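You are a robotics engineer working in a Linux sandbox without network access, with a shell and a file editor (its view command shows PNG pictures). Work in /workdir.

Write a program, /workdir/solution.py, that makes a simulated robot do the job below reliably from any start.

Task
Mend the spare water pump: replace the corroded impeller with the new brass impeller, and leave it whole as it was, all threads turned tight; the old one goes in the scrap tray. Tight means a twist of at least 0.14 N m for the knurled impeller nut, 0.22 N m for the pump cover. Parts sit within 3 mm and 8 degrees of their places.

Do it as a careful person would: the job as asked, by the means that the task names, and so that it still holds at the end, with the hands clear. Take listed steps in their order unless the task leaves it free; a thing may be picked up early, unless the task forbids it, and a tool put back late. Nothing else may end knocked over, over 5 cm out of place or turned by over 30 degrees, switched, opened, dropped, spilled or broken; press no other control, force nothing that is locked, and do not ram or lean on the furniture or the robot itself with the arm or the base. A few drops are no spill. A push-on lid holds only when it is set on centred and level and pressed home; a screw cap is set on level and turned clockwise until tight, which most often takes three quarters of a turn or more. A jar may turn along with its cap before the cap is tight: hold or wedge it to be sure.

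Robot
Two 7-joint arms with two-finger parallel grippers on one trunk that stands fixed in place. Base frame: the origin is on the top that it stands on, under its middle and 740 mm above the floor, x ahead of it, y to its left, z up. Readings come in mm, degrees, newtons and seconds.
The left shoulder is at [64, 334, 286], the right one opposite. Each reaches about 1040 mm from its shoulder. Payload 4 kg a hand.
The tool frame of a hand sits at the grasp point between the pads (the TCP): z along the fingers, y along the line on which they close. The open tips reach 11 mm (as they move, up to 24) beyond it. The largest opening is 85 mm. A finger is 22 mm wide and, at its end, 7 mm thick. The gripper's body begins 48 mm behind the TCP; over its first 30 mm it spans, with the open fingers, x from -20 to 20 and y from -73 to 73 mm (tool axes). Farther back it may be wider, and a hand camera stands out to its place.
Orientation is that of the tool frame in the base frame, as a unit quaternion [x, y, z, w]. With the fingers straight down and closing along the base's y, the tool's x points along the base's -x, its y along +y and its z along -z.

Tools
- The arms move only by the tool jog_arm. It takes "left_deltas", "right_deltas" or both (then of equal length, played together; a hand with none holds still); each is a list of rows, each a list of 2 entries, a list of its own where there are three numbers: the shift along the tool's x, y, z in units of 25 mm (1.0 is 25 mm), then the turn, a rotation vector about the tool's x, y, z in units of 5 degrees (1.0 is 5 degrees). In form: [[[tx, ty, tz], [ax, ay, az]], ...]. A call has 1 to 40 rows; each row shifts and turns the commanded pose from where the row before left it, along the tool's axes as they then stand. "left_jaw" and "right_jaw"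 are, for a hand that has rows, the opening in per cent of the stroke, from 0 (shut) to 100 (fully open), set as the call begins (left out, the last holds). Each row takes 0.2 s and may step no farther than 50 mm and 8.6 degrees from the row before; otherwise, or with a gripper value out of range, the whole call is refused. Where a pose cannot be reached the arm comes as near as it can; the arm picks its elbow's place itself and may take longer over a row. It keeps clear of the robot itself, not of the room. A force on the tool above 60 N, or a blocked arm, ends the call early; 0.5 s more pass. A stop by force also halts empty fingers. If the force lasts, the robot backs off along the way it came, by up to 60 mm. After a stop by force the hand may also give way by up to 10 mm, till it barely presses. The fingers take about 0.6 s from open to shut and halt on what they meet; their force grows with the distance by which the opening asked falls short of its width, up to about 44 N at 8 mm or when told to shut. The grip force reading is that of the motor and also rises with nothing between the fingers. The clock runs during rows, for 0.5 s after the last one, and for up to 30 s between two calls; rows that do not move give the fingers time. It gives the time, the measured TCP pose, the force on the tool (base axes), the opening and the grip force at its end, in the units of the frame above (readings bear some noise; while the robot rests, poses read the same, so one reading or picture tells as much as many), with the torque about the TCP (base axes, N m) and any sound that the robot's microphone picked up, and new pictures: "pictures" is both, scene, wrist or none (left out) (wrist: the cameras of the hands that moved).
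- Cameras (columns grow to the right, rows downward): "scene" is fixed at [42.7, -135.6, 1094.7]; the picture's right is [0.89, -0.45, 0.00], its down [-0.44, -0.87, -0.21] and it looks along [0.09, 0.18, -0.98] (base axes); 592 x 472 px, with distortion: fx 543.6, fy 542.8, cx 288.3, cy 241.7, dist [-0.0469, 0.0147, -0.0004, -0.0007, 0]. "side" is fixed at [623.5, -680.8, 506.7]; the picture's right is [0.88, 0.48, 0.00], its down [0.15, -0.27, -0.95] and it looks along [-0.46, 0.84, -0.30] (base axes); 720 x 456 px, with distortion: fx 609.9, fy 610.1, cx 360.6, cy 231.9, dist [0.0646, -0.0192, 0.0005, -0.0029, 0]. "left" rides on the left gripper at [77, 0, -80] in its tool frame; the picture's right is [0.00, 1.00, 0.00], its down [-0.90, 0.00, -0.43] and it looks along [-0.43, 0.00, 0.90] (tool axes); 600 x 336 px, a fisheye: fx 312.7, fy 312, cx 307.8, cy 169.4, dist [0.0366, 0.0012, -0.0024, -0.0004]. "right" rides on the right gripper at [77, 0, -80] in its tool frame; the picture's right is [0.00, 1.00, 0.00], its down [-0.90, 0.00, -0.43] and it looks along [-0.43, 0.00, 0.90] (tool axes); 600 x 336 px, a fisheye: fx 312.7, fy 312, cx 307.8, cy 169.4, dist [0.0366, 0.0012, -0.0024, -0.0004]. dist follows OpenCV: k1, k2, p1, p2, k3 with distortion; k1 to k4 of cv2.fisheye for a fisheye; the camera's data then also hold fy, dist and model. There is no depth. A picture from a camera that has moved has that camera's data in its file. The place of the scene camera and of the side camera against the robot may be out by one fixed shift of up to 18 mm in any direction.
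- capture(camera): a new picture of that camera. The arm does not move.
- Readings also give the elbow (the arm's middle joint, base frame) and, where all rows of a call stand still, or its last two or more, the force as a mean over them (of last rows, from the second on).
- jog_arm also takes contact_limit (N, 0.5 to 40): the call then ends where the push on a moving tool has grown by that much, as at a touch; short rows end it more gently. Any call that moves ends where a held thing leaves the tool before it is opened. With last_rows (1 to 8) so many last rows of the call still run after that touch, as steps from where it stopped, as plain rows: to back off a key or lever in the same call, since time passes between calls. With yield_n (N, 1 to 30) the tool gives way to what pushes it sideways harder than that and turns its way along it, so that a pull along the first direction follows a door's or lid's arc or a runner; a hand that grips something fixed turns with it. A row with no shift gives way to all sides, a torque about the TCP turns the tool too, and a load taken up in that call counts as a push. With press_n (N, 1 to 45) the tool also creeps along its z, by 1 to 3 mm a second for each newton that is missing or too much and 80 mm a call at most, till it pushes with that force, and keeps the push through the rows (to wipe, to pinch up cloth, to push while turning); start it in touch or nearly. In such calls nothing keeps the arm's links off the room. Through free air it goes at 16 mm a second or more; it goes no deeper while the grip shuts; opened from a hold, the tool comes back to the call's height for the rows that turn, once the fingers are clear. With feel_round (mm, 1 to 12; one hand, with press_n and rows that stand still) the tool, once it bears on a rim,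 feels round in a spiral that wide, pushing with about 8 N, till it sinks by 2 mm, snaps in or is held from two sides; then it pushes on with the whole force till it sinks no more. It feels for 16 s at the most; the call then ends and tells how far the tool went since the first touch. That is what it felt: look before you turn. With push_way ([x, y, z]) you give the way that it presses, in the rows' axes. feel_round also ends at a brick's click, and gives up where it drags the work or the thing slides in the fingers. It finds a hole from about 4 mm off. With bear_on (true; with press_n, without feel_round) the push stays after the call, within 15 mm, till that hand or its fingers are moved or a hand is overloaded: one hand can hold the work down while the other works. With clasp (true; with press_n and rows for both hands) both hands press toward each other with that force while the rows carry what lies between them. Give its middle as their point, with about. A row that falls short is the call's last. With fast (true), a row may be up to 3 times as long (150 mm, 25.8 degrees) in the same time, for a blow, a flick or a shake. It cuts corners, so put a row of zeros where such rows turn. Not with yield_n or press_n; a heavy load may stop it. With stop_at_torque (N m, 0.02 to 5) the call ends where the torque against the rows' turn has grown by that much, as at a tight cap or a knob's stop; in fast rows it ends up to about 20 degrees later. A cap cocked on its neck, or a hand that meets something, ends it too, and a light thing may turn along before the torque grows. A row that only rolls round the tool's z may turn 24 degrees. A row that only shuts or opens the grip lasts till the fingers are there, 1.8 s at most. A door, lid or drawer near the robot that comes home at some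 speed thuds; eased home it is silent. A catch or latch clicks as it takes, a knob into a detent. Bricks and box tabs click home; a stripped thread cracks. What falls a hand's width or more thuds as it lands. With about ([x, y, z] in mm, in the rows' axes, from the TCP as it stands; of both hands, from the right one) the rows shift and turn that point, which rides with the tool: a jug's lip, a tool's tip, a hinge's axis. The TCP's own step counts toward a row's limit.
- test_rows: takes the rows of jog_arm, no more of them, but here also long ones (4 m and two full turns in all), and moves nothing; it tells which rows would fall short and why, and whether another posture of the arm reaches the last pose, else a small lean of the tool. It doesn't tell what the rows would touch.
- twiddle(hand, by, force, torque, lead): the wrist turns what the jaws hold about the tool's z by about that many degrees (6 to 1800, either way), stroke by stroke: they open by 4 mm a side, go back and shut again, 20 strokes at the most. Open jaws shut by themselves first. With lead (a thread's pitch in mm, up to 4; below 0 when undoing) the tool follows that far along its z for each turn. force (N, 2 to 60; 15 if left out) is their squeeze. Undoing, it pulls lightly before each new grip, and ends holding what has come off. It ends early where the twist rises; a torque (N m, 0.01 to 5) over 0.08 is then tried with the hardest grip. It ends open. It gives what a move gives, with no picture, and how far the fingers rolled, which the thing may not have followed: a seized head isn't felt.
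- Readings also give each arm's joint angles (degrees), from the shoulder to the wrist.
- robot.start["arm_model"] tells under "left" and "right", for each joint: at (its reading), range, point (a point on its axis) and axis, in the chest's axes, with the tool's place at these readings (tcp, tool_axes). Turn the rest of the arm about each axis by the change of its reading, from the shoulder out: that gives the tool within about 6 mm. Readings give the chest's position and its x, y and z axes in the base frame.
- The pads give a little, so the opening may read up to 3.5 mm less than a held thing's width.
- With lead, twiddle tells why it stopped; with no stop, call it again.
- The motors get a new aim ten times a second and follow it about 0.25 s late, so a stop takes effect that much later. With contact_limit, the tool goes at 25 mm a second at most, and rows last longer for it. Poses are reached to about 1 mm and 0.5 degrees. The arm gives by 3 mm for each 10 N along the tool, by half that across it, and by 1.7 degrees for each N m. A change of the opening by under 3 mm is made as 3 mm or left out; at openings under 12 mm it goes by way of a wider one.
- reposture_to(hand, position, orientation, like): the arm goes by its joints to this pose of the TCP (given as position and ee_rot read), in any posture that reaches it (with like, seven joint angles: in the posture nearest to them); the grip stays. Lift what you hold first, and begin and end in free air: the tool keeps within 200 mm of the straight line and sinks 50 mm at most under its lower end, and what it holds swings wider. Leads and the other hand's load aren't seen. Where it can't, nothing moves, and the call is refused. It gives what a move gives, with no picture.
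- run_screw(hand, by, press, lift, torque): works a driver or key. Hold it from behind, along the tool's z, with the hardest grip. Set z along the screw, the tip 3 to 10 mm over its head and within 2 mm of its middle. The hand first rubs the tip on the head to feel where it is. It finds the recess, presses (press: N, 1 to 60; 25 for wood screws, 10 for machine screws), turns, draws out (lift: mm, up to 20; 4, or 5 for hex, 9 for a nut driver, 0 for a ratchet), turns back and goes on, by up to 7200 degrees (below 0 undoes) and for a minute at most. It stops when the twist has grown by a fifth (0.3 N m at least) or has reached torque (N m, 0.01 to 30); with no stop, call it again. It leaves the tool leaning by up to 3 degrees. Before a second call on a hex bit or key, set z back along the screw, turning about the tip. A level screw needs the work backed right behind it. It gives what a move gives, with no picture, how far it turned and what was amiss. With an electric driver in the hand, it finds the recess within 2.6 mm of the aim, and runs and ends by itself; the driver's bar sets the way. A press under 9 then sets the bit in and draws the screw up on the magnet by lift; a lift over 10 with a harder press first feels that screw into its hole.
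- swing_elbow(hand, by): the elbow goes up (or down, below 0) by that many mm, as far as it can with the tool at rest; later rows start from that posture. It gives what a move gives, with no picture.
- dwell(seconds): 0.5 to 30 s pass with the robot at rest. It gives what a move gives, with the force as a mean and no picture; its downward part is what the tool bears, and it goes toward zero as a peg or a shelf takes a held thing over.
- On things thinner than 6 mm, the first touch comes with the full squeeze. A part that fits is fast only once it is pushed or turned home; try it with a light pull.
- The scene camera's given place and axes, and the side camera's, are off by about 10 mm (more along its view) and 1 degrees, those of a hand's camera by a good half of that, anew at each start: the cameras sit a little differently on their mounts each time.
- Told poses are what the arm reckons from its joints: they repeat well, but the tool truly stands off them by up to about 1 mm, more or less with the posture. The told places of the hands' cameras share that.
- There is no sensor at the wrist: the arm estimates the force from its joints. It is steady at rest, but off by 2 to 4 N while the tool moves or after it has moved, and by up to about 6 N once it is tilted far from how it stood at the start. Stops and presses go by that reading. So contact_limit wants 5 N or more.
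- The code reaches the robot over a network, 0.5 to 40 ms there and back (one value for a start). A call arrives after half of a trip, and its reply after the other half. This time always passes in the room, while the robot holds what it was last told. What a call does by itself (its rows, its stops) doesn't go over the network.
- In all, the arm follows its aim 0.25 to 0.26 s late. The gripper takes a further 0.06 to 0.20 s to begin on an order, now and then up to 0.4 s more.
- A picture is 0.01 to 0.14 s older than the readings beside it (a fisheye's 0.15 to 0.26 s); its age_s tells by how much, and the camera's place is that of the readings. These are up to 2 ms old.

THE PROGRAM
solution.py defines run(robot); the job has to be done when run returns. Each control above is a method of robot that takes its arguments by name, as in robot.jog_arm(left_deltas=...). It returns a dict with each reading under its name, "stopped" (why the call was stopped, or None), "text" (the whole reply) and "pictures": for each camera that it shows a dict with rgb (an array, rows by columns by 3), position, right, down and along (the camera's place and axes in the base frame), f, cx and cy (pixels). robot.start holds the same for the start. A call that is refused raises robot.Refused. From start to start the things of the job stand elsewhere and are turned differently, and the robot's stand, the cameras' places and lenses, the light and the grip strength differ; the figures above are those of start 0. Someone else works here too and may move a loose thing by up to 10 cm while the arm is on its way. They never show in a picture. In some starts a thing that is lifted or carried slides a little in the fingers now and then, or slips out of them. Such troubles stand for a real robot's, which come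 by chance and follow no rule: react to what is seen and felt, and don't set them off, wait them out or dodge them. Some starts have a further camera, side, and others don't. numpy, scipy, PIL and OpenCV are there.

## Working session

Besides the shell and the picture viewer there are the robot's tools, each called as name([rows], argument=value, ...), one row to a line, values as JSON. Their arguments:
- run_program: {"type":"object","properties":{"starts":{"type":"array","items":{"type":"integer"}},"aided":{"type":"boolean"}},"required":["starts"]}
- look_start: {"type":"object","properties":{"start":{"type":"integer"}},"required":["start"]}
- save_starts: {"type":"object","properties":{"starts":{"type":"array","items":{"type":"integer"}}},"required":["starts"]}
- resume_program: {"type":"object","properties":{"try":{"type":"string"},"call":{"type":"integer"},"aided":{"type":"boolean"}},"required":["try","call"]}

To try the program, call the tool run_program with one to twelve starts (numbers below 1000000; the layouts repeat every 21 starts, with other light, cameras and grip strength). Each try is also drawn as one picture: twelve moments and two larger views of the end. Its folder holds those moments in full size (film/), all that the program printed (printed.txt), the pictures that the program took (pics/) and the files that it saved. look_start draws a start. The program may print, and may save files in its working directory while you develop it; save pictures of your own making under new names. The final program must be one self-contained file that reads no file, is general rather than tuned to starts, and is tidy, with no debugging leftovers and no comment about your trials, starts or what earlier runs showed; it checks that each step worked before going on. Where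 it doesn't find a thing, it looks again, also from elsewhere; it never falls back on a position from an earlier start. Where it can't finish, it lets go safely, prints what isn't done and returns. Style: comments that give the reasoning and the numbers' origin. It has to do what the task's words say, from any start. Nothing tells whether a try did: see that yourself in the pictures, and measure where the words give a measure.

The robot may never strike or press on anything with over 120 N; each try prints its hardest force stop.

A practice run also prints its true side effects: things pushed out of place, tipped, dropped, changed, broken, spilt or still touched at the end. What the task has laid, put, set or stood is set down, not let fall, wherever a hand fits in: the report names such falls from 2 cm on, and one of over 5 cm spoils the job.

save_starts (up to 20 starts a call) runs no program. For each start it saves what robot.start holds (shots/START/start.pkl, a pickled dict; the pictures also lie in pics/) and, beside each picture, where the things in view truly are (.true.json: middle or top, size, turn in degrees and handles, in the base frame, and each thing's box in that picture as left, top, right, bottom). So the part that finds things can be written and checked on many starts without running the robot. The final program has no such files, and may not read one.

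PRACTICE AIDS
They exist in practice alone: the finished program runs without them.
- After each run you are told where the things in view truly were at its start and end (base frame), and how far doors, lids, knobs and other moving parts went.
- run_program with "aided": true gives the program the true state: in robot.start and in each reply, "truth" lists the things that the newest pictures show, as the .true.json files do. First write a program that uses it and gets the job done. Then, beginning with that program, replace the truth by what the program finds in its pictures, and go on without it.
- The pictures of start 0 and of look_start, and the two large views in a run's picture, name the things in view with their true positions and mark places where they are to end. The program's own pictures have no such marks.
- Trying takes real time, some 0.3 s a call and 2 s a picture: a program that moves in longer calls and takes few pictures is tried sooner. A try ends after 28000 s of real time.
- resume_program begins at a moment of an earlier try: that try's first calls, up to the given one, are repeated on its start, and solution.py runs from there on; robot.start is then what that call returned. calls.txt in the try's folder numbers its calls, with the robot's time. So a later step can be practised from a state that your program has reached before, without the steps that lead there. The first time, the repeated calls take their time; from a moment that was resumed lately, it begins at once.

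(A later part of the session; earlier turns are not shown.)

```bash
cd /workdir && cat src/see.py
```

```text
class View:
    """One picture, with the geometry of the camera that took it."""

    def __init__(self, picture, mount=np.zeros(6), shift=np.zeros(2)):
        """`mount` is how the camera truly sits: a shift and a turn, in its own axes. `shift` is in the base frame."""
        self.picture, self.rgb = picture, picture["rgb"]
        axes = np.column_stack([picture["right"], picture["down"], picture["along"]])
        self.place = picture["position"] + axes @ mount[:3] + np.r_[shift, 0]
        self.axes = axes @ Rotation.from_rotvec(np.radians(mount[3:])).as_matrix()
        self.focal = np.array([picture["f"], picture.get("fy", picture["f"])])
        self.middle = np.array([picture["cx"], picture["cy"]])
        self.dist = np.array(picture.get("dist", [0] * 5), float)
        self.fisheye = picture.get("model") == "fisheye"

    def pixels(self, points):
        """Where points of the base frame show in the picture; far outside it if behind the lens."""
        x, y, z = np.moveaxis((points - self.place) @ self.axes, -1, 0)
        k, side = self.dist, np.hypot(x, y) + 1e-9
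        angle = np.arctan2(side, z)
        if self.fisheye:
            scale = angle * np.polyval([*k[3::-1], 1], angle ** 2) / side
            u, v = x * scale, y * scale
        else:
            x, y = x / np.maximum(z, 1), y / np.maximum(z, 1)
            r2 = x * x + y * y
            scale = np.polyval([k[4], k[1], k[0], 1], r2)
            u = x * scale + 2 * k[2] * x * y + k[3] * (r2 + 2 * x * x)
            v = y * scale + 2 * k[3] * x * y + k[2] * (r2 + 2 * y * y)
        ahead = angle < (1.3 if self.fisheye else 0.8)  # the lens formulas fold back beyond this
        return np.where(ahead[..., None], np.stack([u, v], -1) * self.focal + self.middle, -99)

    def pixel_size(self, xy, z):
        return np.linalg.norm(self.place - [*xy, z]) / self.focal[0]

    def plan(self, xy, z, count, cell, ways=LEVEL):
        """A plane through that point, with columns and rows along these two ways: `count` cells to each
        side of it. Gives the log of the colours, and what is in view."""
        steps = np.arange(-count, count + 1) * cell
        uv = self.pixels(np.dstack(np.meshgrid(steps, steps)) @ ways + [*xy, z]).astype("f4")
        rgb = cv2.remap(self.rgb, uv[..., 0], uv[..., 1], cv2.INTER_LINEAR, borderMode=cv2.BORDER_REPLICATE)
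        seen = ((uv >= 0) & (uv <= np.array(self.rgb.shape[1::-1]) - 1)).all(-1)
        return np.log(rgb.astype("f4") + 12), seen  # the 12 keeps the grain of black parts small

    def edges(self, xy, z, count, cell, ways=LEVEL):
        """Edges in that plane as complex numbers: twice the edge's direction as the phase, and a
        size that is near 1 for any clear edge, so glare and dim light count alike."""
        colour, seen = self.plan(xy, z, count, cell, ways)
        colour = cv2.GaussianBlur(colour, (0, 0), 0.8)
        slope = (cv2.Sobel(colour, -1, 1, 0) + 1j * cv2.Sobel(colour, -1, 0, 1)) / 8
        faint = 0.03  # a change of 3 % from cell to cell is still wood grain or noise
        size = (np.abs(slope) ** 2).sum(-1) + 3 * faint ** 2
        return (slope ** 2).sum(-1) / size * ndimage.binary_erosion(seen, iterations=2)

    def colour(self, xy, z, inner, outer):
        """The median log colour of a ring round xy."""
        turn = np.linspace(0, 2 * np.pi, 36, endpoint=False)
        ring = np.outer(np.linspace(inner, outer, 5), np.exp(1j * turn)).ravel()
        uv = self.pixels(np.column_stack([xy[0] + ring.real, xy[1] + ring.imag, np.full(ring.size, z)]))
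        u, v = np.clip(np.round(uv), 0, np.array(self.rgb.shape[1::-1]) - 1).astype(int).T
        return np.log(np.median(self.rgb[v, u], axis=0) + 12)


def circle(radius):
    """An outline: its points and their normals, as complex numbers."""
    normals = np.exp(2j * np.pi * np.arange(96) / 96)
    return radius * normals, normals


def oblong(length, width, yaw):
    along = np.linspace(-0.42, 0.42, 24)  # short of the corners, which are rounded
    points = np.concatenate([length / 2 + 1j * width * along, length * along + 0.5j * width])
    normals = np.repeat([1, 1j], along.size)
    turn = np.exp(1j * np.radians(yaw))
    return np.append(points, -points) * turn, np.append(normals, normals) * turn


def agreement(edges, outline, cell):
    """For each cell, how well the edges follow the outline laid round it, from -1 to 1."""
    points, normals = outline
    half = int(np.abs(points).max() / cell) + 2
    stencil = np.zeros((2 * half + 1, 2 * half + 1), complex)
    column, row = half + points.real / cell, half + points.imag / cell
    for r in (np.floor(row), np.floor(row) + 1):
        for c in (np.floor(column), np.floor(column) + 1):
            share = (1 - np.abs(row - r)) * (1 - np.abs(column - c)) / points.size
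            np.add.at(stencil, (r.astype(int), c.astype(int)), share * normals ** 2)
    return sum(cv2.filter2D(pick(edges).astype("f4"), -1, pick(stencil).astype("f4"), borderType=cv2.BORDER_CONSTANT)
               for pick in (np.real, np.imag))


def peaks(fit, xy, count, cell, reach, most):
    """The best hilltops of a map within `reach` of its middle, as (fit, place), between cells."""
    steps = np.arange(-count, count + 1) * cell
    tops = (fit == ndimage.maximum_filter(fit, 7)) & (np.hypot(*np.meshgrid(steps, steps)) <= reach) & (fit > 0)
    found = []
    for row, column in sorted(np.argwhere(tops), key=lambda at: -fit[tuple(at)])[:most]:
        fine = [(c - a) / (2 * (2 * b - a - c) + 1e-9)
                for a, b, c in (fit[row, column - 1:column + 2], fit[row - 1:row + 2, column])]
        found.append((float(fit[row, column]), xy + steps[[column, row]] + cell * np.array(fine)))
    return found


def match(view, circles, xy, foot, reach, most=6):
    """Places near xy where a round part shows. `circles` are its edges: (radius, height over its foot)."""
    cell = view.pixel_size(xy, foot + max(height for _, height in circles))
    count = int((reach + max(radius for radius, _ in circles)) / cell) + 4
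    fit = np.mean([agreement(view.edges(xy, foot + height, count, cell), circle(radius), cell)
                   for radius, height in circles], axis=0)
    return peaks(fit, np.asarray(xy, float), count, cell, reach, most)


def sightings(view, part, xy, foot, reach):
    """Places near xy that have the part's edges and colour, as (fit, place), the best first.
    A part in clear view fits by 0.6 to 0.9; glare or fingers in the way bring that down to 0.4."""
    height, inner, outer = part.patch
    return [(fit, place) for fit, place in match(view, part.edges, xy, foot, reach)
            if fit > 0.35 and part.colour(*view.colour(place, foot + height, inner, outer))]


def outline(part, axis, sight):
    """The edges of a part that show from the direction `sight`: points, from its middle, and the steps between them."""
    disc, rim, hub, top = part.body
    across = np.cross(axis, sight + 1e-6)
    across /= np.linalg.norm(across)
    turn = np.linspace(0, 2 * np.pi, 33)[:, None]
    ring = np.cos(turn) * across + np.sin(turn) * np.cross(across, axis)  # the near half comes first
    from_top, on_side = sight @ axis > 0, abs(axis[2]) < 0.9
    lines = [radius * ring + height * axis for radius, height in (part.edges if from_top else part.under)]
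    for radius, low, high in ((disc, 0, rim), (hub, rim, top)):
        if on_side and high > low:
            flank = np.linspace(low, high, 5)[:, None] * axis
            lines += [flank + radius * across, flank - radius * across, radius * ring[:17] + (low if from_top else high) * axis]
    points = np.concatenate([line[1:] + line[:-1] for line in lines]) / 2
    steps = np.concatenate([np.diff(line, axis=0) for line in lines])
    hidden = np.zeros(len(points), bool)
    if on_side:
        rays = points[:, None] + np.arange(3, 2 * disc, 2)[:, None] * sight
        height = rays @ axis
        radius = np.sqrt(np.abs((rays ** 2).sum(-1) - height ** 2))
        hidden = ((np.abs(height - top / 2) < top / 2 - 0.3) & (radius < np.where(height < rim, disc, hub) - 0.8)).any(axis=1)
        hidden[:0 if from_top else 32 * len(part.under)] = False  # the underside is hollow
    return points[~hidden] - top / 2 * axis, steps[~hidden]


def likeness(view, part, axes, xy, offsets, ground, cell):
    """How well the edges follow a part's outline, for each of its axes and each offset from xy.
    They are compared in the plane that faces the camera there."""
    sight = np.r_[xy, ground + part.top / 2] - view.place
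    distance = np.linalg.norm(sight)
    sight, across = sight / distance, np.cross(sight, view.axes[:, 1])
    across /= np.linalg.norm(across)
    ways, count = np.array([across, np.cross(sight, across)]), int(1.6 * (np.abs(offsets).max() + part.radius) / cell)
    edges, onto, fits = view.edges(xy, ground + part.top / 2, count, cell, ways).astype("c8"), [1, 1j] @ ways, []
    for axis in axes:
        points, steps = outline(part, axis, -sight)
        points[:, 2] += part.height(axis) - part.top / 2
        depth = 1 + np.add.outer(offsets @ sight[:2], points @ sight, dtype="f4") / distance
        at = np.add.outer(offsets @ onto[:2], points @ onto, dtype="c8") / (depth * cell) + (count + 0.5) * (1 + 1j)
        found = edges[np.clip(at.imag.astype(int), 0, 2 * count), np.clip(at.real.astype(int), 0, 2 * count)]
        way = steps @ onto - (points @ onto) * (steps @ sight) / distance + 1e-6
        fits.append(-(found @ (way.conj() ** 2 / np.abs(way))).real / np.abs(way).sum())
    return np.array(fits)


def posture(views, part, xy, reach, ground, trust=0.0):
    """How a part near xy lies: (fit, place, axis, ground). The two views that show it best decide.
    Up to `trust` is taken off for each of place and axis, as they differ from what is believed."""
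    cell = max(part.radius / 22, min(view.pixel_size(xy, ground) for view in views))
    steps = np.arange(-(reach // cell), reach // cell + 1) * cell
    offsets, axes = np.dstack(np.meshgrid(steps, steps)).reshape(-1, 2), part.postures()
    fits = np.sort([likeness(view, part, axes, xy, offsets, ground, cell) for view in views], axis=0)[-2:].mean(axis=0)
    fits -= trust * np.add.outer(np.array(axes) @ part.axis < 0.9, apart(offsets, (0, 0)) / reach)
    axis, offset = np.unravel_index(fits.argmax(), fits.shape)
    return float(fits.max()), xy + offsets[offset], axes[axis], ground


def match_tray(view, xy, reach, most=3):
    """The same for the scrap tray, by its rim: 118 by 98, 22 high, turned any way."""
    cell = max(view.pixel_size(xy, 22), 1.5)
    count = int((reach + 80) / cell) + 4
    edges = view.edges(xy, 22, count, cell)
    fit = np.max([agreement(edges, oblong(118, 98, yaw), cell) for yaw in range(0, 180, 4)], axis=0)
    return peaks(fit, np.asarray(xy, float), count, cell, reach, most)


def square_yaw(view, xy, z, side):
    """How a square of this side round xy is turned (it repeats every 90 degrees), and how clearly."""
    cell = view.pixel_size(xy, z) / 1.5
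    count = int(side / cell) + 4
    edges = view.edges(xy, z, count, cell)
    steps = np.arange(-count, count + 1) * cell
    near = np.hypot(*np.meshgrid(steps, steps)) < 0.72 * side
    total = (edges[near] ** 2 * np.abs(edges[near])).sum()
    return np.degrees(np.angle(total)) / 4, np.abs(total) / (np.abs(edges[near]) ** 3).sum()


def calibrate(pictures, cover, xy):
    """Finds how the hand's camera sits, from pictures of the dot on the cover taken at several heights
    and yaws: an error of the camera turns with the hand and the dot does not. Gives the dot's place,
    the camera's mount, and in how many pictures the two agree."""
    height = cover.seat + cover.top
    guess = np.r_[xy, np.zeros(6)]

    def misses(x):
        """How far each picture puts the dot from x[:2], in mm."""
        views = [(View(picture, x[2:]), dot) for picture, dot in dots]
        return np.array([(view.pixels(np.r_[x[:2], height]) - dot) * view.pixel_size(x[:2], height) for view, dot in views])

    def misfit(x):
        # Weights: the arm's poses are good to about 0.5; the mount is told to about 5, and 0.5 degrees.
        return np.r_[misses(x).ravel() / 0.5, x[2:5] / 5, x[5:] / 0.5]

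    for edges, reach in ((cover.edges, 25), (cover.edges[:1], 5)):  # the whole cover, then its dot alone
        views = [View(picture, guess[2:]) for picture in pictures]
        dots = [(view.picture, view.pixels(np.r_[place, height])) for view in views
                for _, place in match(view, edges, guess[:2], cover.seat, reach, 1)]
        for loss in ("soft_l1", "cauchy"):  # a glint taken for the dot loses its weight
            guess = least_squares(misfit, guess, loss=loss, f_scale=3).x
    return guess[:2], guess[2:], int(np.sum(np.linalg.norm(misses(guess).reshape(-1, 2), axis=1) < 2))


class Table:
    """A map of where the table round the pump has been seen bare."""
    COUNT, CELL = 160, 2.5

    def __init__(self, middle):
        steps = np.arange(-self.COUNT, self.COUNT + 1) * self.CELL
        self.middle, self.places = middle, middle + np.dstack(np.meshgrid(steps, steps))
        self.bare = np.zeros(self.places.shape[:2], bool)

    def read(self, view):
        """What a view shows well, and what of that is bare: it has the hue of most of the wood near the pump, and no edges."""
        colour, seen = view.plan(self.middle, 0, self.COUNT, self.CELL)
        seen &= apart(self.places, view.place) < 1.2 * view.place[2]  # a flat glance sees under things
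        r, g, b = cv2.split(cv2.GaussianBlur(colour, (0, 0), 1.2))
        red, green, light = r - b, g - (r + b) / 2, (r + g + b) / 3
        wood = seen & (red > 0.28) & (apart(self.places, self.middle) < 260)
        if wood.sum() < 300:
            return seen, np.zeros_like(seen)
        even = np.hypot(cv2.Sobel(light, -1, 1, 0), cv2.Sobel(light, -1, 0, 1)) / 8 < 0.07
        alike = (np.abs(red - np.median(red[wood])) < 0.17) & (np.abs(green - np.median(green[wood])) < 0.05)
        return seen, seen & even & alike

    def add(self, view):
        self.bare |= self.read(view)[1]

    def covered(self, view):
        """The middles of the squares of 40 by 40 in which a view shows anything but bare table."""
        seen, bare = self.read(view)
        squares = ndimage.uniform_filter((seen & ~bare).astype(float), 16)[::16, ::16]
        return self.places[::16, ::16][squares > 0.08]

    def cell(self, places):
        steps = np.round((np.asarray(places)[..., :2] - self.middle) / self.CELL) + self.COUNT
        return tuple(np.clip(steps, 0, 2 * self.COUNT).astype(int).T[::-1])

    def under(self, things, margin):
        return np.any([apart(self.places, xy) < radius + margin for xy, radius, *_ in things], axis=0)

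    def room(self, ground):
        """For each cell, how far that ground reaches all round it."""
        return ndimage.distance_transform_edt(np.pad(ground, 1))[1:-1, 1:-1] * self.CELL

    def spots(self, things, radius, near):
        """Places to lay a part: those with room for the fingers as well first, and the nearer."""
        room = self.room(ndimage.binary_opening(self.bare, iterations=3) & ~self.under(things, 0))[::4, ::4]
        places = self.places[::4, ::4]
        merit = np.minimum(room, radius + 35) - 0.1 * apart(places, near)
        merit[room < max(radius + 12, 38)] = -np.inf  # 38: the open fingers round the smallest parts
        while np.isfinite(merit.max()):
            best = places[np.unravel_index(merit.argmax(), merit.shape)]
            yield best
            merit[apart(places, best) < 35] = -np.inf

    def known(self, things):
        """A test for places that are well inside bare table or known things, so that nothing tall stands there."""
        room = self.room(ndimage.binary_opening(self.bare, iterations=3) | self.under(things, 30))
        return lambda places: np.all(room[self.cell(places)] > 30)


# ---------------------------------------------------------------------------------------- moving
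```

```bash
cd /workdir && cat src/arm.py
```

```text
def tool_axes(yaw, lean=0.0):
    c, s = bearing(yaw)
    down = np.array([[c, s, 0], [s, -c, 0], [0, 0, -1]])
    return down @ Rotation.from_rotvec([0, -np.radians(lean), 0]).as_matrix()


def tool_pose(model, chest, joints):
    """Place and axes of a tool at these joint angles."""
    turn, shift = np.eye(3), np.zeros(3)
    for at, point, axis, joint in zip(model["at"], model["point"], model["axis"], joints):
        one = Rotation.from_rotvec(np.radians(joint - at) * np.array(axis) / np.linalg.norm(axis)).as_matrix()
        shift = shift + turn @ (point - one @ point)
        turn = turn @ one
    return chest + turn @ model["tcp"] + shift, turn @ np.transpose(model["tool_axes"])


def backed(pose, distance):
    """The pose that lies so far back along the fingers."""
    place, yaw, lean = pose
    return place - distance * tool_axes(yaw, lean)[:, 2], yaw, lean


def tips(width):
    """How far the fingertips reach beyond the TCP at this opening."""
    return 24 - 13 * (width / 85) ** 3


def clearance(balls, things):
    """The least gap between balls (x, y, z, radius) and upright cylinders (place, radius, bottom, top)."""
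    z = balls[:, 2]
    return min((np.hypot(np.maximum(apart(balls, xy) - radius, 0), z - np.clip(z, bottom, top)) - balls[:, 3]).min()
               for xy, radius, bottom, top in things)


@dataclass(eq=False)
class Hold:
    """How a part sits in the hand: its middle and axis in the tool's frame, and its width between the pads."""
    part: Part
    middle: np.ndarray
    axis: np.ndarray
    width: float

    @classmethod
    def on(cls, part, axis=UP, yaw=0, lean=0):
        """The hold that a hand at this yaw and lean has on a part whose axis points that way, if any."""
        def corner(angle):  # the pads bear 7 from their ends and are 22 wide, so a corner dips this far below that
            return np.abs(bearing(angle)) @ [7, 11]

        axes = tool_axes(yaw, lean)
        hold, (height, aside, width) = cls(part, None, axis @ axes, None), part.rim
        if hold.askew:  # the jaws span all of it, and it turns between them as it will
            height, width = part.top / 2, 2 * part.radius
        elif abs(hold.slant) < (97 if aside else 45):  # by the hub; beyond 97 the fingers would cut through the disc
            height, aside, width = part.grip - tips(part.width) + corner(hold.slant), 0, part.width
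        if width > 75 or aside and abs(hold.slant) < 140:  # the cover is too wide to span: a finger has to go into its skirt
            return None
        pinch = (height - part.top / 2) * axis
        pinch[2] = max(pinch[2], 2.5 + corner(lean) - part.height(axis))
        hold.middle, hold.width = [0, aside, tips(width) - 7] - pinch @ axes, width
        return hold

    @property
    def askew(self):
        return abs(self.axis[1]) > 0.3

    @property
    def straight(self):
        return self.axis[2] < -0.99

    @property
    def jaw(self):
        """The opening that goes round it with 7 to each side."""
        return min(self.width + 14, 85)

    @property
    def slant(self):
        """How far the part is tilted toward the camera's side when the hand is upright."""
        return round(np.degrees(np.arctan2(self.axis[0], -self.axis[2])))

    @property
    def carry(self):
        """The TCP height for crossing the open pump: the highest that can be under a part is the
        diffuser, at 170, and 16 are left for a part that has slid in the fingers."""
        return self.pose((0, 0), 186, 0, 0)[0][2]

    def pose(self, xy, ground, yaw, lean):
        """The hand's pose when the part rests on that ground, with its middle over xy."""
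        axes = tool_axes(yaw, lean)
        return np.r_[xy, ground + self.part.height(axes @ self.axis)] - axes @ self.middle, yaw, lean

    def balls(self, pose):
        """The open hand as balls: fingers, body, wrist and camera; and last the part."""
        fingers = [(0, side * (self.jaw / 2 + out), z, radius)
                   for out, z, radius in ((3, 14, 11), (9, -10, 14), (18, -35, 17), (25, -62, 21)) for side in (-1, 1)]
        body = [(0, 0, -62, 21), (0, 0, -105, 42), (0, 0, -150, 45), (0, 0, -200, 60), (77, 0, -85, 30)]
        balls = np.array(fingers + body + [(*self.middle, self.part.radius)])
        return np.column_stack([pose[0] + balls[:, :3] @ tool_axes(*pose[1:]).T, balls[:, 3]])


class Arm:
    """The left arm. Rows add to the commanded pose, not the measured one, so that is kept here as `aim`."""

    def __init__(self, robot):
        self.robot, self.read = robot, robot.start
        self.load = None
        self.lean = 0.0
        self.take_measured()

    @property
    def place(self):
        return np.array(self.read["left_position"], float)

    @property
    def axes(self):
        return Rotation.from_quat(self.read["left_ee_rot"]).as_matrix()

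    @property
    def pose(self):
        return self.aim.copy(), self.yaw, self.lean

    def straight_yaw(self, xy):
        """The yaw over xy at which the wrist is in the middle of its range."""
        x, y = np.asarray(xy[:2]) - self.robot.start["arm_model"]["left"]["point"][0][:2]
        return np.degrees(np.arctan2(y, x))

    def take_measured(self):
        """In free air, and after most stops, the arm is commanded to where it is."""
        self.aim, self.aim_axes = self.place, self.axes
        rough = self.straight_yaw(self.aim) - self.read["left_joint angles"][6]  # tells which full turn it is in
        self.yaw = rough + wrap(np.degrees(np.arctan2(self.aim_axes[0, 1], -self.aim_axes[1, 1])) - rough)

    def settle(self):
        """Lets the arm come to rest in free air. Friction leaves it within 0.6 of the commanded place;
        what is beyond that has crept into the reckoning here, and is taken out."""
        self.send([STILL])
        off = self.place - self.aim
        self.aim = self.aim + off - np.clip(off, -0.6, 0.6)

    def rows(self, way, step=48, turn=8):
        """Rows for straight legs through these poses. A row may be 50 and 8.6 degrees long, a mere roll 24."""
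        place, axes, yaw, lean, rows = self.aim, self.aim_axes, self.yaw, self.lean, []
        for goal, to_yaw, to_lean in way:
            shift = np.asarray(goal, float) - place
            askew = Rotation.from_matrix(tool_axes(yaw, lean).T @ axes).as_rotvec()
            angle = np.hypot(to_yaw - yaw, to_lean - lean) + np.degrees(np.linalg.norm(askew))
            roll = np.allclose([*shift, *askew, lean, to_lean], 0)
            count = int(np.ceil(max(np.linalg.norm(shift) / step, angle / max(turn, 23 * roll)) - 1e-6))
            for part in np.arange(1, count + 1) / count:
                then = tool_axes(yaw + (to_yaw - yaw) * part, lean + (to_lean - lean) * part)
                then = then @ Rotation.from_rotvec(askew * (1 - part)).as_matrix()
                rows.append([np.round(axes.T @ shift / count / 25, 6).tolist(),
                             np.round(np.degrees(Rotation.from_matrix(axes.T @ then).as_rotvec()) / 5, 6).tolist()])
                axes = then
            place, yaw, lean = place + shift, to_yaw, to_lean
        return rows or [STILL]

    def reaches(self, *way):
        try:
            return "every row is in reach" in self.robot.test_rows(left_deltas=self.rows(way, 1000, 60))["text"]
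        except self.robot.Refused:  # longer than can be tested
            return False

    def send(self, rows, **options):
        """Runs rows, and tells why they were stopped, if they were. Raises Slip if the load is gone."""
        for first in range(0, len(rows), 40):
            self.read = self.robot.jog_arm(left_deltas=rows[first:first + 40], **options)
            stop = self.read["stopped"] or ""
            if self.load and ("left the tool" in stop or not self.holds(self.load)):
                raise Slip(f"the {self.load.part.name} slipped from the fingers")
            if stop:
                break
        return stop

    def run(self, way, step=48, **options):
        rows = self.rows(way, step)
        place, self.yaw, self.lean = way[-1]
        self.aim, self.aim_axes = np.array(place, float), tool_axes(self.yaw, self.lean)
        return self.send(rows, **options)

    def check(self, stop):
        """A pose out of reach is not told as a stop, so the measured pose is compared too."""
        turned = np.degrees(Rotation.from_matrix(self.axes.T @ self.aim_axes).magnitude())
        if stop or np.linalg.norm(self.place - self.aim) > 6 or turned > 5:
            self.take_measured()
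            raise Blocked(f"the arm did not get where it was sent ({stop or 'out of reach'})")

    def travel(self, way):
        """A load goes at half speed, 120 mm/s, so that it is not flung if it slips."""
        self.check(self.run(way, 24 if self.load else 48))

    def move(self, place, yaw=None, lean=None):
        self.travel([(place, self.yaw if yaw is None else yaw, self.lean if lean is None else lean)])

    def roll(self, yaw):
        self.move(self.aim, yaw)

    def slide(self, depth, step=4, force=7):
        """Goes gently so far along the fingers. True if something holds it back. The force reading
        wanders by some 4 N, so a touch counts only if a second push gets no farther."""
        goal, along = backed(self.pose, -depth), self.aim_axes[:, 2]
        while True:
            before = self.place
            stop = self.run([goal], step, contact_limit=force)
            if "row's line" not in stop:
                self.check(stop)
                return False
            self.aim += along * (along @ (self.place - self.aim))
            if np.linalg.norm(self.place - before) < 1.5:
                return True

    def slide_to(self, z, **options):
        return self.slide(self.aim[2] - z, **options)

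    def press(self, rows, **options):
        """Rows with a steady push. They leave the commanded pose some mm off, until `come_free`."""
        self.send(rows, **options)
        self.take_measured()

    def come_free(self, z):
        """Rises out of touch, where the commanded pose can be read off the measured one again."""
        self.send(self.rows([(np.r_[self.aim[:2], z], self.yaw, self.lean)], 15) + [STILL] * 2)
        self.take_measured()

    def holds(self, hold):
        # The pads give by some 2, and a part is up to a tenth wider at its corners than at its flats.
        play = hold.width - 8 if hold.askew else max(3.5, hold.width / 10)
        return self.read["left_finger_force"] > 8 and abs(self.read["left_width"] - hold.width) < play

    def grip(self, hold):
        self.send([STILL], left_jaw=0)
        if not self.holds(hold):
            raise Slip(f"the fingers missed the {hold.part.name}")
        self.load = hold

    def open(self, width):
        self.load = None
        self.send([STILL], left_jaw=min(width / 0.85, 100))

    def pose_right(self, joints):
        joints = [*joints, self.read["right_joint angles"][6]]
        place, axes = tool_pose(self.robot.start["arm_model"]["right"], np.array(self.read["chest position"]), joints)
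        self.read = self.robot.reposture_to(hand="right", position=place.tolist(), like=joints,
                                            orientation=Rotation.from_matrix(axes).as_quat().tolist())
        if self.read["stopped"]:
            raise Trouble(f"the right arm was stopped ({self.read['stopped']})")


# --------------------------------------------------------------------------------------- the job
```

```bash
cd /workdir && sed -n 1,330p src/job.py
```

```text
class Job:
    """Every trip starts and ends with the hand upright over the pump."""

    def __init__(self, robot):
        self.robot, self.arm = robot, Arm(robot)
        self.parts = self.cover, self.diffuser, self.nut, self.old, self.new = pump_parts()
        self.scene = View(robot.start["pictures"]["scene"])
        self.mount, self.shift = np.zeros(6), np.zeros(2)
        self.axis = self.tray = self.table = None
        self.yaws = None        # the ends of the hand's stroke over the pump
        self.grips = []         # (closing direction, TCP) while the fingers were on the pump
        self.way = []           # the poses that led away from the pump
        self.twist = 0          # by how much the hand's yaw is past that of the part it holds
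        self.misses = []        # poses at which the part of this step was looked for or gripped in vain

    # ----- getting about

    def fold_right_arm(self):
        """Shoulder to wrist joint angles that stand the right arm over its own base, inside the table's
        outline and clear of the left arm's reach. The upper arm is stood up first, so that the swing
        stays over the base; the left hand moves in before the right forearm takes its place."""
        swing = self.arm.read["right_joint angles"][0]
        self.arm.pose_right([swing, 0, swing - 8, 88, 0, 92])
        self.arm.pose_right([-20, 0, -20, 88, 0, 92])
        self.arm.move([250, -50, 400], -90)
        self.arm.pose_right([-73, 20, -108, 80, 0, 45])

    def follow(self, way):
        self.way = (self.way or [self.arm.pose]) + way
        self.arm.travel(way)

    def set_out(self, route):
        """Changes over to a route, where the two part. The turn over the pump that a route begins with
        is not undone on the way back."""
        shared = sum(one is other for one, other in zip(self.way, route))
        self.leave(max(shared - 1, 0))
        self.way = route
        self.arm.travel(route[shared:] if shared else [(route[0][0], self.arm.yaw, 0), *route])

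    def leave(self, until=0):
        """Goes back the way it came, from the leg of it that the hand is on."""
        if self.way:
            places = np.array([place for place, _, _ in self.way])
            off = np.linalg.norm(places - self.arm.place, axis=1)
            detours = off[:-1] + off[1:] - np.linalg.norm(np.diff(places, axis=0), axis=1)
            leg = max(np.argmax(detours < detours.min() + 1), until)
            self.arm.travel(self.way[until:leg + 1][::-1])
            self.way = []

    def get_back(self):
        """Returns to the pump after the arm was blocked. It picks its own posture, and may have come by
        one in which the way back is shut; then the hand steps aside and goes up from there."""
        arm = self.arm
        try:
            return self.leave()
        except Blocked:
            hub, (x, y, z) = self.way[0], arm.aim
        things, hold = self.things(), arm.load or Hold.on(self.diffuser)
        for turn, step, angle in product((0, 45, -45, 90, -90), (0, 50, 100), range(0, 360, 45)):
            aside = np.r_[[x, y] + step * bearing(angle), max(z, LOW)], arm.yaw + turn, 0
            way = [(np.r_[x, y, max(z, LOW)], arm.yaw, 0), aside, (np.r_[aside[0][:2], max(hub[0][2], HIGH)], *aside[1:]), hub]
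            if clearance(hold.balls(aside), things) > 0 and arm.reaches(*way):
                arm.travel(way)
                self.way = []
                return
        raise Trouble("the arm finds no way back to the pump")

    def things(self, but=None):
        """What stands on the table, as upright cylinders: the pump's body, the ring that its terminal
        box and outlet stand in, its head, the tray, and the parts."""
        things = [(self.axis, 53, 0, 150), (self.axis, 76, 58, 150), (self.axis, 48, 150, 198), (self.tray, 60, 0, 22)]
        things += [(part.place, part.radius, 0, part.ground + (2 * part.radius if part.on_side else part.top))
                   for part in self.parts if not part.in_pump and part is not but]
        return [thing for thing in things if thing[0] is not None]

    def route(self, choices, xy, ground, chosen=False):
        """A way from over the pump to the standoff from a part that rests at xy, for the best of these
        (hold, yaw, lean), and that hold. None if there is none. Where the place was `chosen`, not given,
        the camera too has to be over known ground, and the hand has to get at the part again."""
        arm, part = self.arm, choices[0][0].part
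        known = self.table.known(self.things())
        things = [thing for thing in self.things(but=part)  # all but what it lies in or on
                  if not (thing[0] is self.tray and apart(xy, self.tray) < 55 or thing[0] is self.axis and ground > 100)]

        def balls(hold, way):
            poses = [tuple(a + (b - a) * share for a, b in zip(*leg)) for leg in zip(way, way[1:]) for share in np.linspace(0, 1, 7)]
            return np.concatenate([hold.balls(pose)[:None if arm.load else -1] for pose in poses])

        ends = []
        for hold, yaw, lean in choices:
            rest = hold.pose(xy, ground, yaw, lean)
            low = backed(rest, max((LOW - rest[0][2]) / np.cos(np.radians(lean)), part.standoff + 10))
            # A part that is still tipped after this is next taken with the opposite lean.
            again = hold.pose(xy, ground, yaw, -lean * (abs(hold.slant + lean) > 65) if chosen else lean)
            gap = clearance(balls(hold, [low, rest, again]), things)
            wrists, cameras = np.stack([hold.balls(rest), hold.balls(again)], axis=1)[-3:-1]
            # A part that slips from a height fares badly, so the crossing is kept short: as much of
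            # the turn as can be is made over the pump's middle, where it would only drop back.
            start = np.clip(yaw, *self.yaws)
            cost = abs(yaw - start) / 3 + abs(start - arm.yaw) / 15 - min(gap, 20) - 15 * (known(wrists) + known(cameras))
            cost += 40 * sum(apart(place, rest[0]) < 30 and abs(wrap(yaw - tried, 180)) < 20 for place, tried, _ in self.misses)
            if gap > 2 and (known(cameras) or not chosen):
                ends.append((cost, hold, start, low, backed(rest, part.standoff), [backed(rest, -5), again]))
        ends.sort(key=lambda end: end[0])

        for _, hold, _, low, near, tests in ends if self.way else []:  # on the table already: stay low
            way = [self.way[-2], low]
            if (clearance(balls(hold, way), things) > 2 and known(np.linspace(way[0][0], low[0], 7)[1:])
                    and arm.reaches(*way, *tests, *way[::-1])):
                return self.way[:-1] + [low, near], hold
        # The right forearm overhangs a part of the table. The hand gets under it from a place beside it.
        sides = [xy + radius * bearing(angle) for radius in (120, 180) for angle in range(0, 360, 30) if not chosen]
        for side in [None, *sorted(filter(known, sides), key=lambda side: apart(side, self.axis) + apart(side, xy))]:
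            for _, hold, start, low, near, tests in ends:
                hub, top = np.r_[self.axis, hold.carry], max(hold.carry, low[0][2])
                places = [np.r_[low[0][:2], top]] if side is None else [np.r_[side, top], np.r_[side, low[0][2]]]
                way = [(hub, start, 0), *[(place, *low[1:]) for place in places], low]
                back = self.way[::-1] or [(hub, arm.yaw, 0)]
                if clearance(balls(hold, way[1:]), things) > 2 and arm.reaches(*back, *way, *tests, *way[::-1]):
                    return way + [near], hold
        return None

    def yaws_at(self, xy, yaw):
        """The yaws within the wrist's range over xy that are some multiple of 45 from this one."""
        return yaw + 45 * (round((self.arm.straight_yaw(xy) - yaw) / 45) + np.arange(-4, 5))

    def pump_yaw(self, yaw, period):
        """Of the yaws that repeat this one, that nearest to the middle of the hand's range over the pump."""
        middle = np.mean(self.yaws)
        return middle + wrap(yaw - middle, period)

    def over_pump(self, z, yaw=None):
        self.arm.move([*self.axis, z], yaw, 0)

    # ----- finding things

    def look(self):
        self.arm.settle()  # a picture is up to 0.26 s old, and the arm settles 0.25 s late
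        view = View(self.robot.capture(camera="left")["pictures"]["left"], self.mount, self.shift)
        if self.table:
            self.table.add(view)
        return view

    def survey(self, stops, z):
        """Views from over these (place, yaw). The hand keeps within 300 of the trunk, where the room is
        free at this height, and turns so that it gets there."""
        for xy, yaw in stops:
            for turn in (0, 45, -45, 90, -90):
                way = [(np.r_[self.arm.aim[:2], z], self.arm.yaw, 0), (np.r_[xy * min(1, 300 / apart(xy, (0, 0))), z], yaw + turn, 0)]
                if self.arm.reaches(*way):
                    with suppress(Blocked):
                        self.follow(way)
                        yield self.look()
                    self.get_back()
                    break

    def tour(self, guesses):
        """Views from over these places, and then from all round the pump."""
        ring = [(self.axis + 150 * bearing(60 * count), self.yaws[count % 2]) for count in range(6)]
        ring.sort(key=lambda stop: apart(stop[0], guesses[0]) if guesses else 0)
        stops = [(xy + share * (self.axis - xy), self.arm.yaw) for xy in guesses for share in (0, 0.5)]
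        return self.survey(stops + ring, SURVEY)

    def search(self, name, find, guesses):
        """Looks from one place after another until `find` sees the thing clearly, or takes the best of
        all. Gives its place and the view of it."""
        best = (0.5, None, None)
        for view in self.tour(guesses):
            best = max([best] + [(fit, xy, view) for fit, xy in find(view)], key=lambda one: one[0])
            if best[0] > 0.68:  # other things on the table fit by up to 0.64
                break
        self.leave()
        if best[1] is None:
            raise Trouble(f"the {name} is nowhere to be seen")
        return best[1:]

    def note(self, part, view, xy, axis, ground):
        """Takes down how a part lies. If it stands upright, its round edges give its place more finely."""
        if part is self.nut and axis @ part.axis < 0:  # it looks the same from both ends
            axis = -axis
        part.place, part.axis, part.ground = xy, axis, ground
        if part.on_side:
            part.yaw = np.degrees(np.arctan2(axis[1], axis[0]))
        elif axis[2] > 0 or part is self.nut:
            part.place = next((place for _, place in match(view, part.edges, xy, ground, 5)), xy)
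            if part.square:  # the hub is an octagon with its corners on the square's axes
                part.yaw = square_yaw(view, part.place, ground + part.top, part.square)[0] + 22.5

    def spot(self, part):
        """Looks at a part from its standoff. False if it is not there."""
        view = self.look()
        fit, *lie = posture([view], part, part.place, 35, part.ground, trust=0.06)
        if fit > 0.4:
            self.note(part, view, *lie)
        return fit > 0.4

    def find_part(self, part):
        """Finds a part that has slipped or been moved, however it now lies."""
        taken = self.table.under([thing for thing in self.things(but=part) if thing[1] != 76 and thing[0] is not self.tray], 0)

        def grounds(xy):  # the tray's floor is 4 high, the pump's board 14; its corners reach out to 102
            return [4] if apart(xy, self.tray) < 55 else [7, 0, 14] if apart(xy, self.axis) < 102 else [0]

        def merit(lead):
            fit, xy, _, _ = lead
            near = apart(xy, self.tray) < 60 or apart(xy, self.axis) < 120
            doubt = 0 if self.table.bare[self.table.cell(xy)] else 0.1 if near else 0.25
            doubt += 0.1 * sum(apart(place, xy) < 30 for place, _, _ in self.misses)
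            return fit - doubt - 0.0003 * apart(xy, part.place) - taken[self.table.cell(xy)]

        views, leads, best = [], [], None
        for view in self.tour([part.place]):
            views.append(view)
            leads += [posture([view], part, xy, 20, grounds(xy)[0]) for xy in self.table.covered(view) if apart(xy, self.axis) < 350]
            leads = sorted(leads, key=merit)[-8:]
            best = max((posture(views, part, xy, 10, ground) for _, xy, _, _ in leads for ground in grounds(xy)), key=merit, default=None)
            if len(views) > 1 and best and merit(best) > 0.65:
                break
        self.leave()
        if not best or merit(best) < 0.3:
            raise Trouble(f"the {part.name} is nowhere to be seen")
        self.note(part, min(views, key=lambda view: apart(view.place, best[1])), *best[1:])

    def find_impeller(self):
        def find(view):
            return [(fit, xy) for fit, xy in sightings(view, self.new, self.axis, 0, 400) if apart(xy, self.axis) > 70]
        xy, view = self.search(self.new.name, find, [xy for _, xy in find(self.scene)[:1]])
        self.note(self.new, view, xy, UP, 0)

    def find_tray(self):
        def find(view):
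            return [(fit, xy) for fit, xy in match_tray(view, self.axis, 350) if apart(xy, self.axis) > 110]
        guesses = [xy for _, xy in find(self.scene)[:1]] if self.tray is None else [self.tray]
        self.tray, _ = self.search("scrap tray", find, guesses)

    def find_pump(self):
        """Looks where the scene camera has the cover, and then from a ring round the trunk."""
        cover = self.cover
        places = [xy for _, xy in sightings(self.scene, cover, (0, 0), cover.seat, 330)[:2]]
        places += [220 * bearing(angle) for angle in (-20, -60, 20, -100, -140)]
        for view in self.survey([(xy, self.arm.yaw) for xy in places], 400):
            for _, xy in sightings(view, cover, self.arm.aim[:2], cover.seat, 200)[:2]:
                if self.sight_pump(xy):
                    return
        raise Trouble("the pump is nowhere to be seen")

    def yaw_range(self, xy):
        """The yaws at which the hand can work on a pump at xy: of the stretches that allow a quarter
        turn with some to spare, that which has the camera facing most nearly ahead."""
        def works(yaw):
            return self.arm.reaches(*[(np.r_[xy, z], yaw, 0) for z in (self.arm.aim[2], 155)])
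        straight = 15 * round(self.arm.straight_yaw(xy) / 15)
        stretches = [list(stretch) for good, stretch in groupby(range(straight - 195, straight + 196, 15), works) if good]
        # Farther round than 120 from straight, the elbow has to swing out to help the wrist.
        stretches = [sorted(one, key=lambda yaw: abs(yaw - straight))[:17] for one in stretches if np.ptp(one) > 100]
        return min(((min(one), max(one)) for one in stretches), key=lambda ends: abs(np.mean(ends)), default=None)

    def sight_pump(self, xy):
        """Calibrates on what looks like the cover. A picture of one, as on the leaflet, fails here,
        because it does not keep its place between the views."""
        yaws = self.yaw_range(xy) if apart(xy, (0, 0)) < 330 else None
        if yaws is None:
            return False
        start, pictures = self.arm.pose, []
        for z, share in ((400, 0.5), (SURVEY, 0), (250, 0), (250, 0.33), (250, 0.67), (250, 1), (SURVEY, 1), (SURVEY, 0.5)):
            pose = (np.r_[xy, z], yaws[0] + share * np.ptp(yaws), 0)
            if self.arm.reaches(pose):
                self.arm.move(*pose)
                pictures.append(self.look().picture)
        axis, mount, agreeing = calibrate(pictures, self.cover, xy)
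        if agreeing < 5:
            self.arm.move(*start)
            return False
        self.axis, self.mount = axis, mount
        yaws = self.yaw_range(axis) or yaws
        half = np.ptp(yaws) // 45 * 45 / 2  # a stroke is a multiple of 45 long, so that each new grip meets flats
        self.yaws = np.mean(yaws) - half, np.mean(yaws) + half
        self.table = Table(axis)
        for picture in pictures:
            self.table.add(View(picture, mount))
        self.way = []
        self.over_pump(HIGH, np.mean(self.yaws))
        return True

    def find_shaft(self):
        """Reads how the shaft's square is turned, where it shows bright in the old impeller's hub. The
        camera is brought nearly over it, so that the stud on it hides nothing."""
        readings = []
        for turn in (0, 30, -30, 45, -45):
            yaw = np.mean(self.yaws) + turn
            pose = (np.r_[self.axis - 60 * bearing(yaw), 205], yaw, 0)
            if len(readings) < 3 and self.arm.reaches(pose):
                self.follow([pose])
                readings.append(square_yaw(self.look(), self.axis, self.old.seat + self.old.top, self.old.square))
                self.leave()
        total = sum(clarity * np.exp(4j * np.radians(yaw)) for yaw, clarity in readings)
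        if abs(total) < 0.3:
            raise Trouble("the square of the shaft cannot be made out")
        self.old.yaw = self.new.seat_yaw = np.degrees(np.angle(total)) / 4 + 22.5

    def feel_axis(self):
        """Shut on a part of the pump, the hand is drawn onto its axis along the line of closing."""
        self.grips.append((self.arm.axes[:2, 1], self.arm.place[:2]))

    def refine_axis(self):
        """Grips at several yaws give the axis to a few tenths. The camera is out by as much elsewhere."""
        ways, places = np.array(self.grips).transpose(1, 0, 2)
        change = np.linalg.lstsq(ways, np.sum(ways * (places - self.axis), axis=1), rcond=0.2)[0]
        self.axis, self.shift = self.axis + change, self.shift + change

    # ----- taking and laying

    def grasp(self, hold, depth):
        """Goes so far along the fingers, and shuts them. If their tips land, the part stands higher than thought."""
        arm, part = self.arm, hold.part
        if arm.slide(depth):
            arm.travel([backed(arm.pose, 2)])
        arm.grip(hold)
        part.yaw += wrap(arm.yaw - part.yaw, 45)  # the pads turn it until they lie on its flats
        self.twist = arm.yaw - part.yaw

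    def route_to(self, part):
        """A route for taking a part as it lies, from as nearly over its top as the hand gets."""
        def awkwardness(choice):
            hold, _, lean = choice
            return 180 + abs(lean) + 1 if hold.askew else abs(hold.slant)

        choices = [(Hold.on(part, part.axis, yaw, lean), yaw, lean)
                   for yaw in self.yaws_at(part.place, part.yaw) for lean in (0, 20, -20, LEAN, -LEAN)]
        choices = sorted((choice for choice in choices if choice[0]), key=awkwardness)
```

```bash
cd /workdir && sed -n 331,603p src/job.py
```

```text
        routes = (self.route(list(alike), part.place, part.ground) for _, alike in groupby(choices, awkwardness))
        return next(filter(None, routes), None)

    def pick(self, part):
        """Takes a part from where it lies. It is looked at from close by first, since it may have been moved."""
        arm = self.arm
        for _ in range(TRIES):
            way, hold = self.route_to(part) or (None, None)
            seen, place, axis = False, part.place, part.axis
            if way:
                arm.open(hold.jaw)
                self.set_out(way)
                seen = self.spot(part)
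                turn = wrap(part.yaw - arm.yaw, 45)
                if seen and apart(part.place, place) < 8 and part.axis @ axis > 0.95 and abs(turn) < 8 + 8 * part.on_side:
                    arm.travel([backed(hold.pose(part.place, part.ground, arm.yaw + turn, arm.lean), part.standoff)])
                    self.grasp(hold, part.standoff)
                    return
                self.leave()
            if not seen:
                self.misses.append((place, arm.yaw, 0))
                self.find_part(part)
        raise Trouble(f"the hand cannot get at the {part.name}")

    def lay(self, xy, ground, lean, chosen=False):
        """Sets the held part down there. False, and the part kept, if there is no way or something is under it."""
        arm, hold, part = self.arm, self.arm.load, self.arm.load.part
        way, _ = self.route([(hold, yaw, lean) for yaw in self.yaws_at(xy, arm.yaw)], xy, ground, chosen) or (None, None)
        if not way:
            return False
        self.set_out(way)
        arm.slide(part.standoff + 12)
        landed = np.linalg.norm(arm.place - way[-1][0]) > part.standoff - 18  # it may have slid in the fingers
        if landed:
            arm.open(hold.jaw)
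            part.place, part.ground, part.yaw = (arm.place + arm.axes @ hold.middle)[:2], ground, arm.yaw - self.twist
            part.axis = max(part.postures(), key=lambda axis: axis @ arm.axes @ hold.axis)
        arm.travel(way[-1:])
        if landed:
            seen = self.spot(part)
            self.leave()
            if not seen:
                self.find_part(part)
        return landed

    def best_leans(self):
        """The lean that brings the held part nearest to upright; else none."""
        hold = self.arm.load
        return [0] if hold.straight or hold.askew else [int(np.clip(-hold.slant, -LEAN, LEAN)), 0]

    def lay_aside(self):
        """Lays the held part on bare table. Taken with a lean to one side and laid with a lean to the
        other, it is turned by 76: from its head onto its side, or from there so far that it falls upright."""
        part = self.arm.load.part
        for lean in self.best_leans():
            for xy in islice(self.table.spots(self.things(but=part), part.radius, self.arm.place), 25):
                if self.lay(xy, 0, lean, chosen=True):
                    return
        raise Trouble(f"there is no room to lay the {part.name}")

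    def take_out(self, part):
        """Takes a part off the pump, unscrewing it if need be."""
        arm, hold = self.arm, Hold.on(part)
        arm.open(hold.jaw)
        self.over_pump(HIGH, self.yaws[0] if part.turns else self.pump_yaw(part.yaw, 45))
        arm.settle()
        foot = part.seat + part.loose * part.turns * part.pitch
        self.over_pump(foot + part.top + tips(0) + 12)
        self.grasp(hold, arm.aim[2] - foot - part.grip)
        if part.turns:
            self.unscrew(part)
        elif part is self.diffuser:
            part.seat_yaw = part.yaw
        if arm.slide_to(hold.carry - 12, step=5):
            raise Trouble(f"the {part.name} is stuck on the pump")
        part.in_pump, part.place = False, self.axis

    def take(self, part):
        if not self.arm.load:
            (self.take_out if part.in_pump else self.pick)(part)

    def recover(self, part):
        """After a slip or a missed grip: where is the part now?"""
        arm = self.arm
        arm.take_measured()
        if not arm.load:
            self.misses.append(arm.pose)
        arm.open(arm.read["left_width"] + 14)
        part.place, part.in_pump = arm.place[:2], False
        self.get_back()
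        self.over_pump(HIGH)
        arm.open(85)
        if apart(part.place, self.axis) < 50:  # it may have dropped back, if not all the way
            self.over_pump(HIGH, np.mean(self.yaws))
            view = self.look()
            part.in_pump = any(sightings(view, part, self.axis, part.seat + rise, 8) for rise in (0, 10, 20))
        if not part.in_pump:
            self.find_part(part)

    def persist(self, part, attempt):
        self.misses = []
        for _ in range(TRIES):
            try:
                if attempt(part):
                    return
            except Slip as slip:
                print(f"{slip}: looking for it")
                self.recover(part)
            except Blocked as block:
                print(f"{block}: trying another way")
                self.misses += self.way[-1:]
                self.get_back()
        raise Trouble(f"{TRIES} tries with the {part.name} have failed")

    # ----- threads

    def regrip(self, part, yaw, turns_off):
        """Takes a new hold on a threaded part that is so many turns from tight."""
        hold = Hold.on(part)
        self.arm.open(hold.jaw)
        self.arm.roll(yaw)
        self.over_pump(part.seat + part.grip + part.pitch * np.clip(turns_off, 0, part.turns))
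        self.arm.grip(hold)

    def unscrew(self, part):
        """Strokes anticlockwise, from a grip at the stroke's start, until a light pull lifts the part.
        The arm's give takes up the rise within a stroke."""
        arm, (low, high) = self.arm, self.yaws
        turned = part.loose * part.turns
        while turned < part.turns + 3:
            self.feel_axis()
            arm.roll(high)
            self.feel_axis()
            self.refine_axis()
            turned += (high - low) / 360
            if turned > part.turns - 0.3:
                part.loose = True
                if not arm.slide(-8, step=2):
                    self.twist = arm.yaw - part.yaw
                    return
            self.regrip(part, low, turned)
        raise Trouble(f"the {part.name} does not come off")

    def screw_on(self, part):
        """Strokes clockwise until the part is tight. False if it never is.

        The full grip is the torque limiter: at 0.5 N m on the nut and 1 N m on the cover, well over what
        is asked, the flats begin to prise the fingers apart. The opening shows that far more surely than
        the noisy torque reading does, so both are asked for, in short steps near the thread's end."""
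        arm, (low, high) = self.arm, self.yaws
        turned, start = 0, arm.yaw  # the first grip is on the flats that it was brought by
        while turned < part.turns + 2:
            self.regrip(part, start, part.turns - turned)
            arm.move(arm.aim - (0.5 + part.pitch * (start - low) / 360) * UP)  # a light push all through the stroke
            arm.roll(max(start - 360 * max(part.turns - 0.2 - turned, 0), low))
            narrowest, twist = arm.read["left_width"], 0
            while arm.yaw > low + 1:
                arm.roll(max(arm.yaw - 6, low))
                narrowest, twist = min(narrowest, arm.read["left_width"]), max(twist, arm.read["left_ft_torque"][2])
                if arm.read["left_width"] > narrowest + 0.5 and twist > 2 * part.tight:
                    print(f"The {part.name} is tight: {twist:.2f} N m.")
                    return True
            turned, start = turned + (start - low) / 360, high
        return False

    def stands_home(self, part):
        """Feels the height of a part's top with the shut fingertips: a cocked one jams tight too high."""
        arm, top = self.arm, part.seat + part.top + tips(0)
        arm.open(arm.load.jaw)
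        self.over_pump(top + 10)
        arm.open(0)
        home = arm.slide_to(top - 6, step=2) and arm.place[2] < top + 2
        self.over_pump(top + 10)
        return home

    def seat(self, part):
        """Lowers the held part into the pump and lets go. False, and the part kept, if it does not go in."""
        arm, hold = self.arm, self.arm.load
        rest = part.seat + part.turns * part.pitch + part.grip

        def is_in():  # a part that misses stops at least 4 too high
            return arm.place[2] < rest + 2

        self.leave()
        arm.settle()
        self.over_pump(hold.carry - 10, arm.yaw if part.turns else self.pump_yaw(part.seat_yaw + self.twist, 90))
        arm.slide_to(rest - 7, force=10)
        felt = not is_in()
        if felt:
            arm.press([STILL] * 2, press_n=8, feel_round=4)
        if not is_in() and part.square:  # on the shaft but turned a little: rock it by 10 degrees each way
            arm.press([[[0, 0, 0], [0, 0, 0.4 * way]] for way in [1] * 5 + [-1] * 10 + [1] * 5], press_n=6)
        if part is self.nut and arm.place[2] < rest - 4:  # upside down, it passes over the thread without catching
            hold.axis = -hold.axis
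        part.in_pump = is_in() and hold.straight
        if part.in_pump:
            arm.open(hold.jaw)
        if felt:
            arm.come_free(hold.carry)
        if felt or not part.in_pump:
            self.over_pump(hold.carry)
        return part.in_pump

    # ----- the steps

    def put_aside(self, part):
        """Done once the part lies anywhere on the table but in the tray."""
        if part.in_pump or part.ground or self.arm.load:
            self.take(part)
            self.lay_aside()
        return not part.ground

    def scrap(self, part):
        self.find_tray()
        self.take(part)
        if not any(self.lay(self.tray, 4, lean) for lean in self.best_leans()):  # the tray's floor is 4 high
            self.lay_aside()
        self.find_tray()
        return apart(part.place, self.tray) < 40

    def refit(self, part):
        self.take(part)
        if not (self.arm.load.straight and self.seat(part)):  # a new, straight grip is needed
            self.lay_aside()
            return False
        home = not part.turns or (self.screw_on(part) and self.stands_home(part))
        self.arm.open(Hold.on(part).jaw)
        self.over_pump(HIGH)
        return home

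    def steps(self):
        def step(attempt, part):
            return lambda: self.persist(part, attempt)
        return [
            ("fold the right arm away", self.fold_right_arm),
            ("find the pump", self.find_pump),
            ("find the scrap tray", self.find_tray),
            ("find the brass impeller", self.find_impeller),
            ("unscrew the cover", step(self.put_aside, self.cover)),
            ("lift out the diffuser ring", step(self.put_aside, self.diffuser)),
            ("unscrew the nut", step(self.put_aside, self.nut)),
            ("find the shaft", self.find_shaft),
            ("put the corroded impeller in the scrap tray", step(self.scrap, self.old)),
            ("fit the brass impeller", step(self.refit, self.new)),
            ("screw the nut tight", step(self.refit, self.nut)),
            ("put the diffuser ring back", step(self.refit, self.diffuser)),
            ("screw the cover tight", step(self.refit, self.cover)),
            ("lift the hand clear", lambda: self.over_pump(SURVEY))]

    def let_go(self):
        """Sets down what is held on whatever is before the fingers, and goes up."""
        arm = self.arm
        arm.take_measured()
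        if arm.load:
            arm.slide(arm.aim[2])
            arm.open(arm.load.jaw)
        self.get_back()


def run(robot):
    job = Job(robot)
    steps = job.steps()
    for done, (_, step) in enumerate(steps):
        try:
            step()
        except (Trouble, robot.Refused) as trouble:
            print(f"Stopped: {trouble}. Not done: {'; '.join(name for name, _ in steps[done:])}.")
            try:
                job.let_go()
            except (Trouble, robot.Refused) as further:
                print(f"The hand could not be cleared: {further}.")
            return
    print("The pump is mended.")
```

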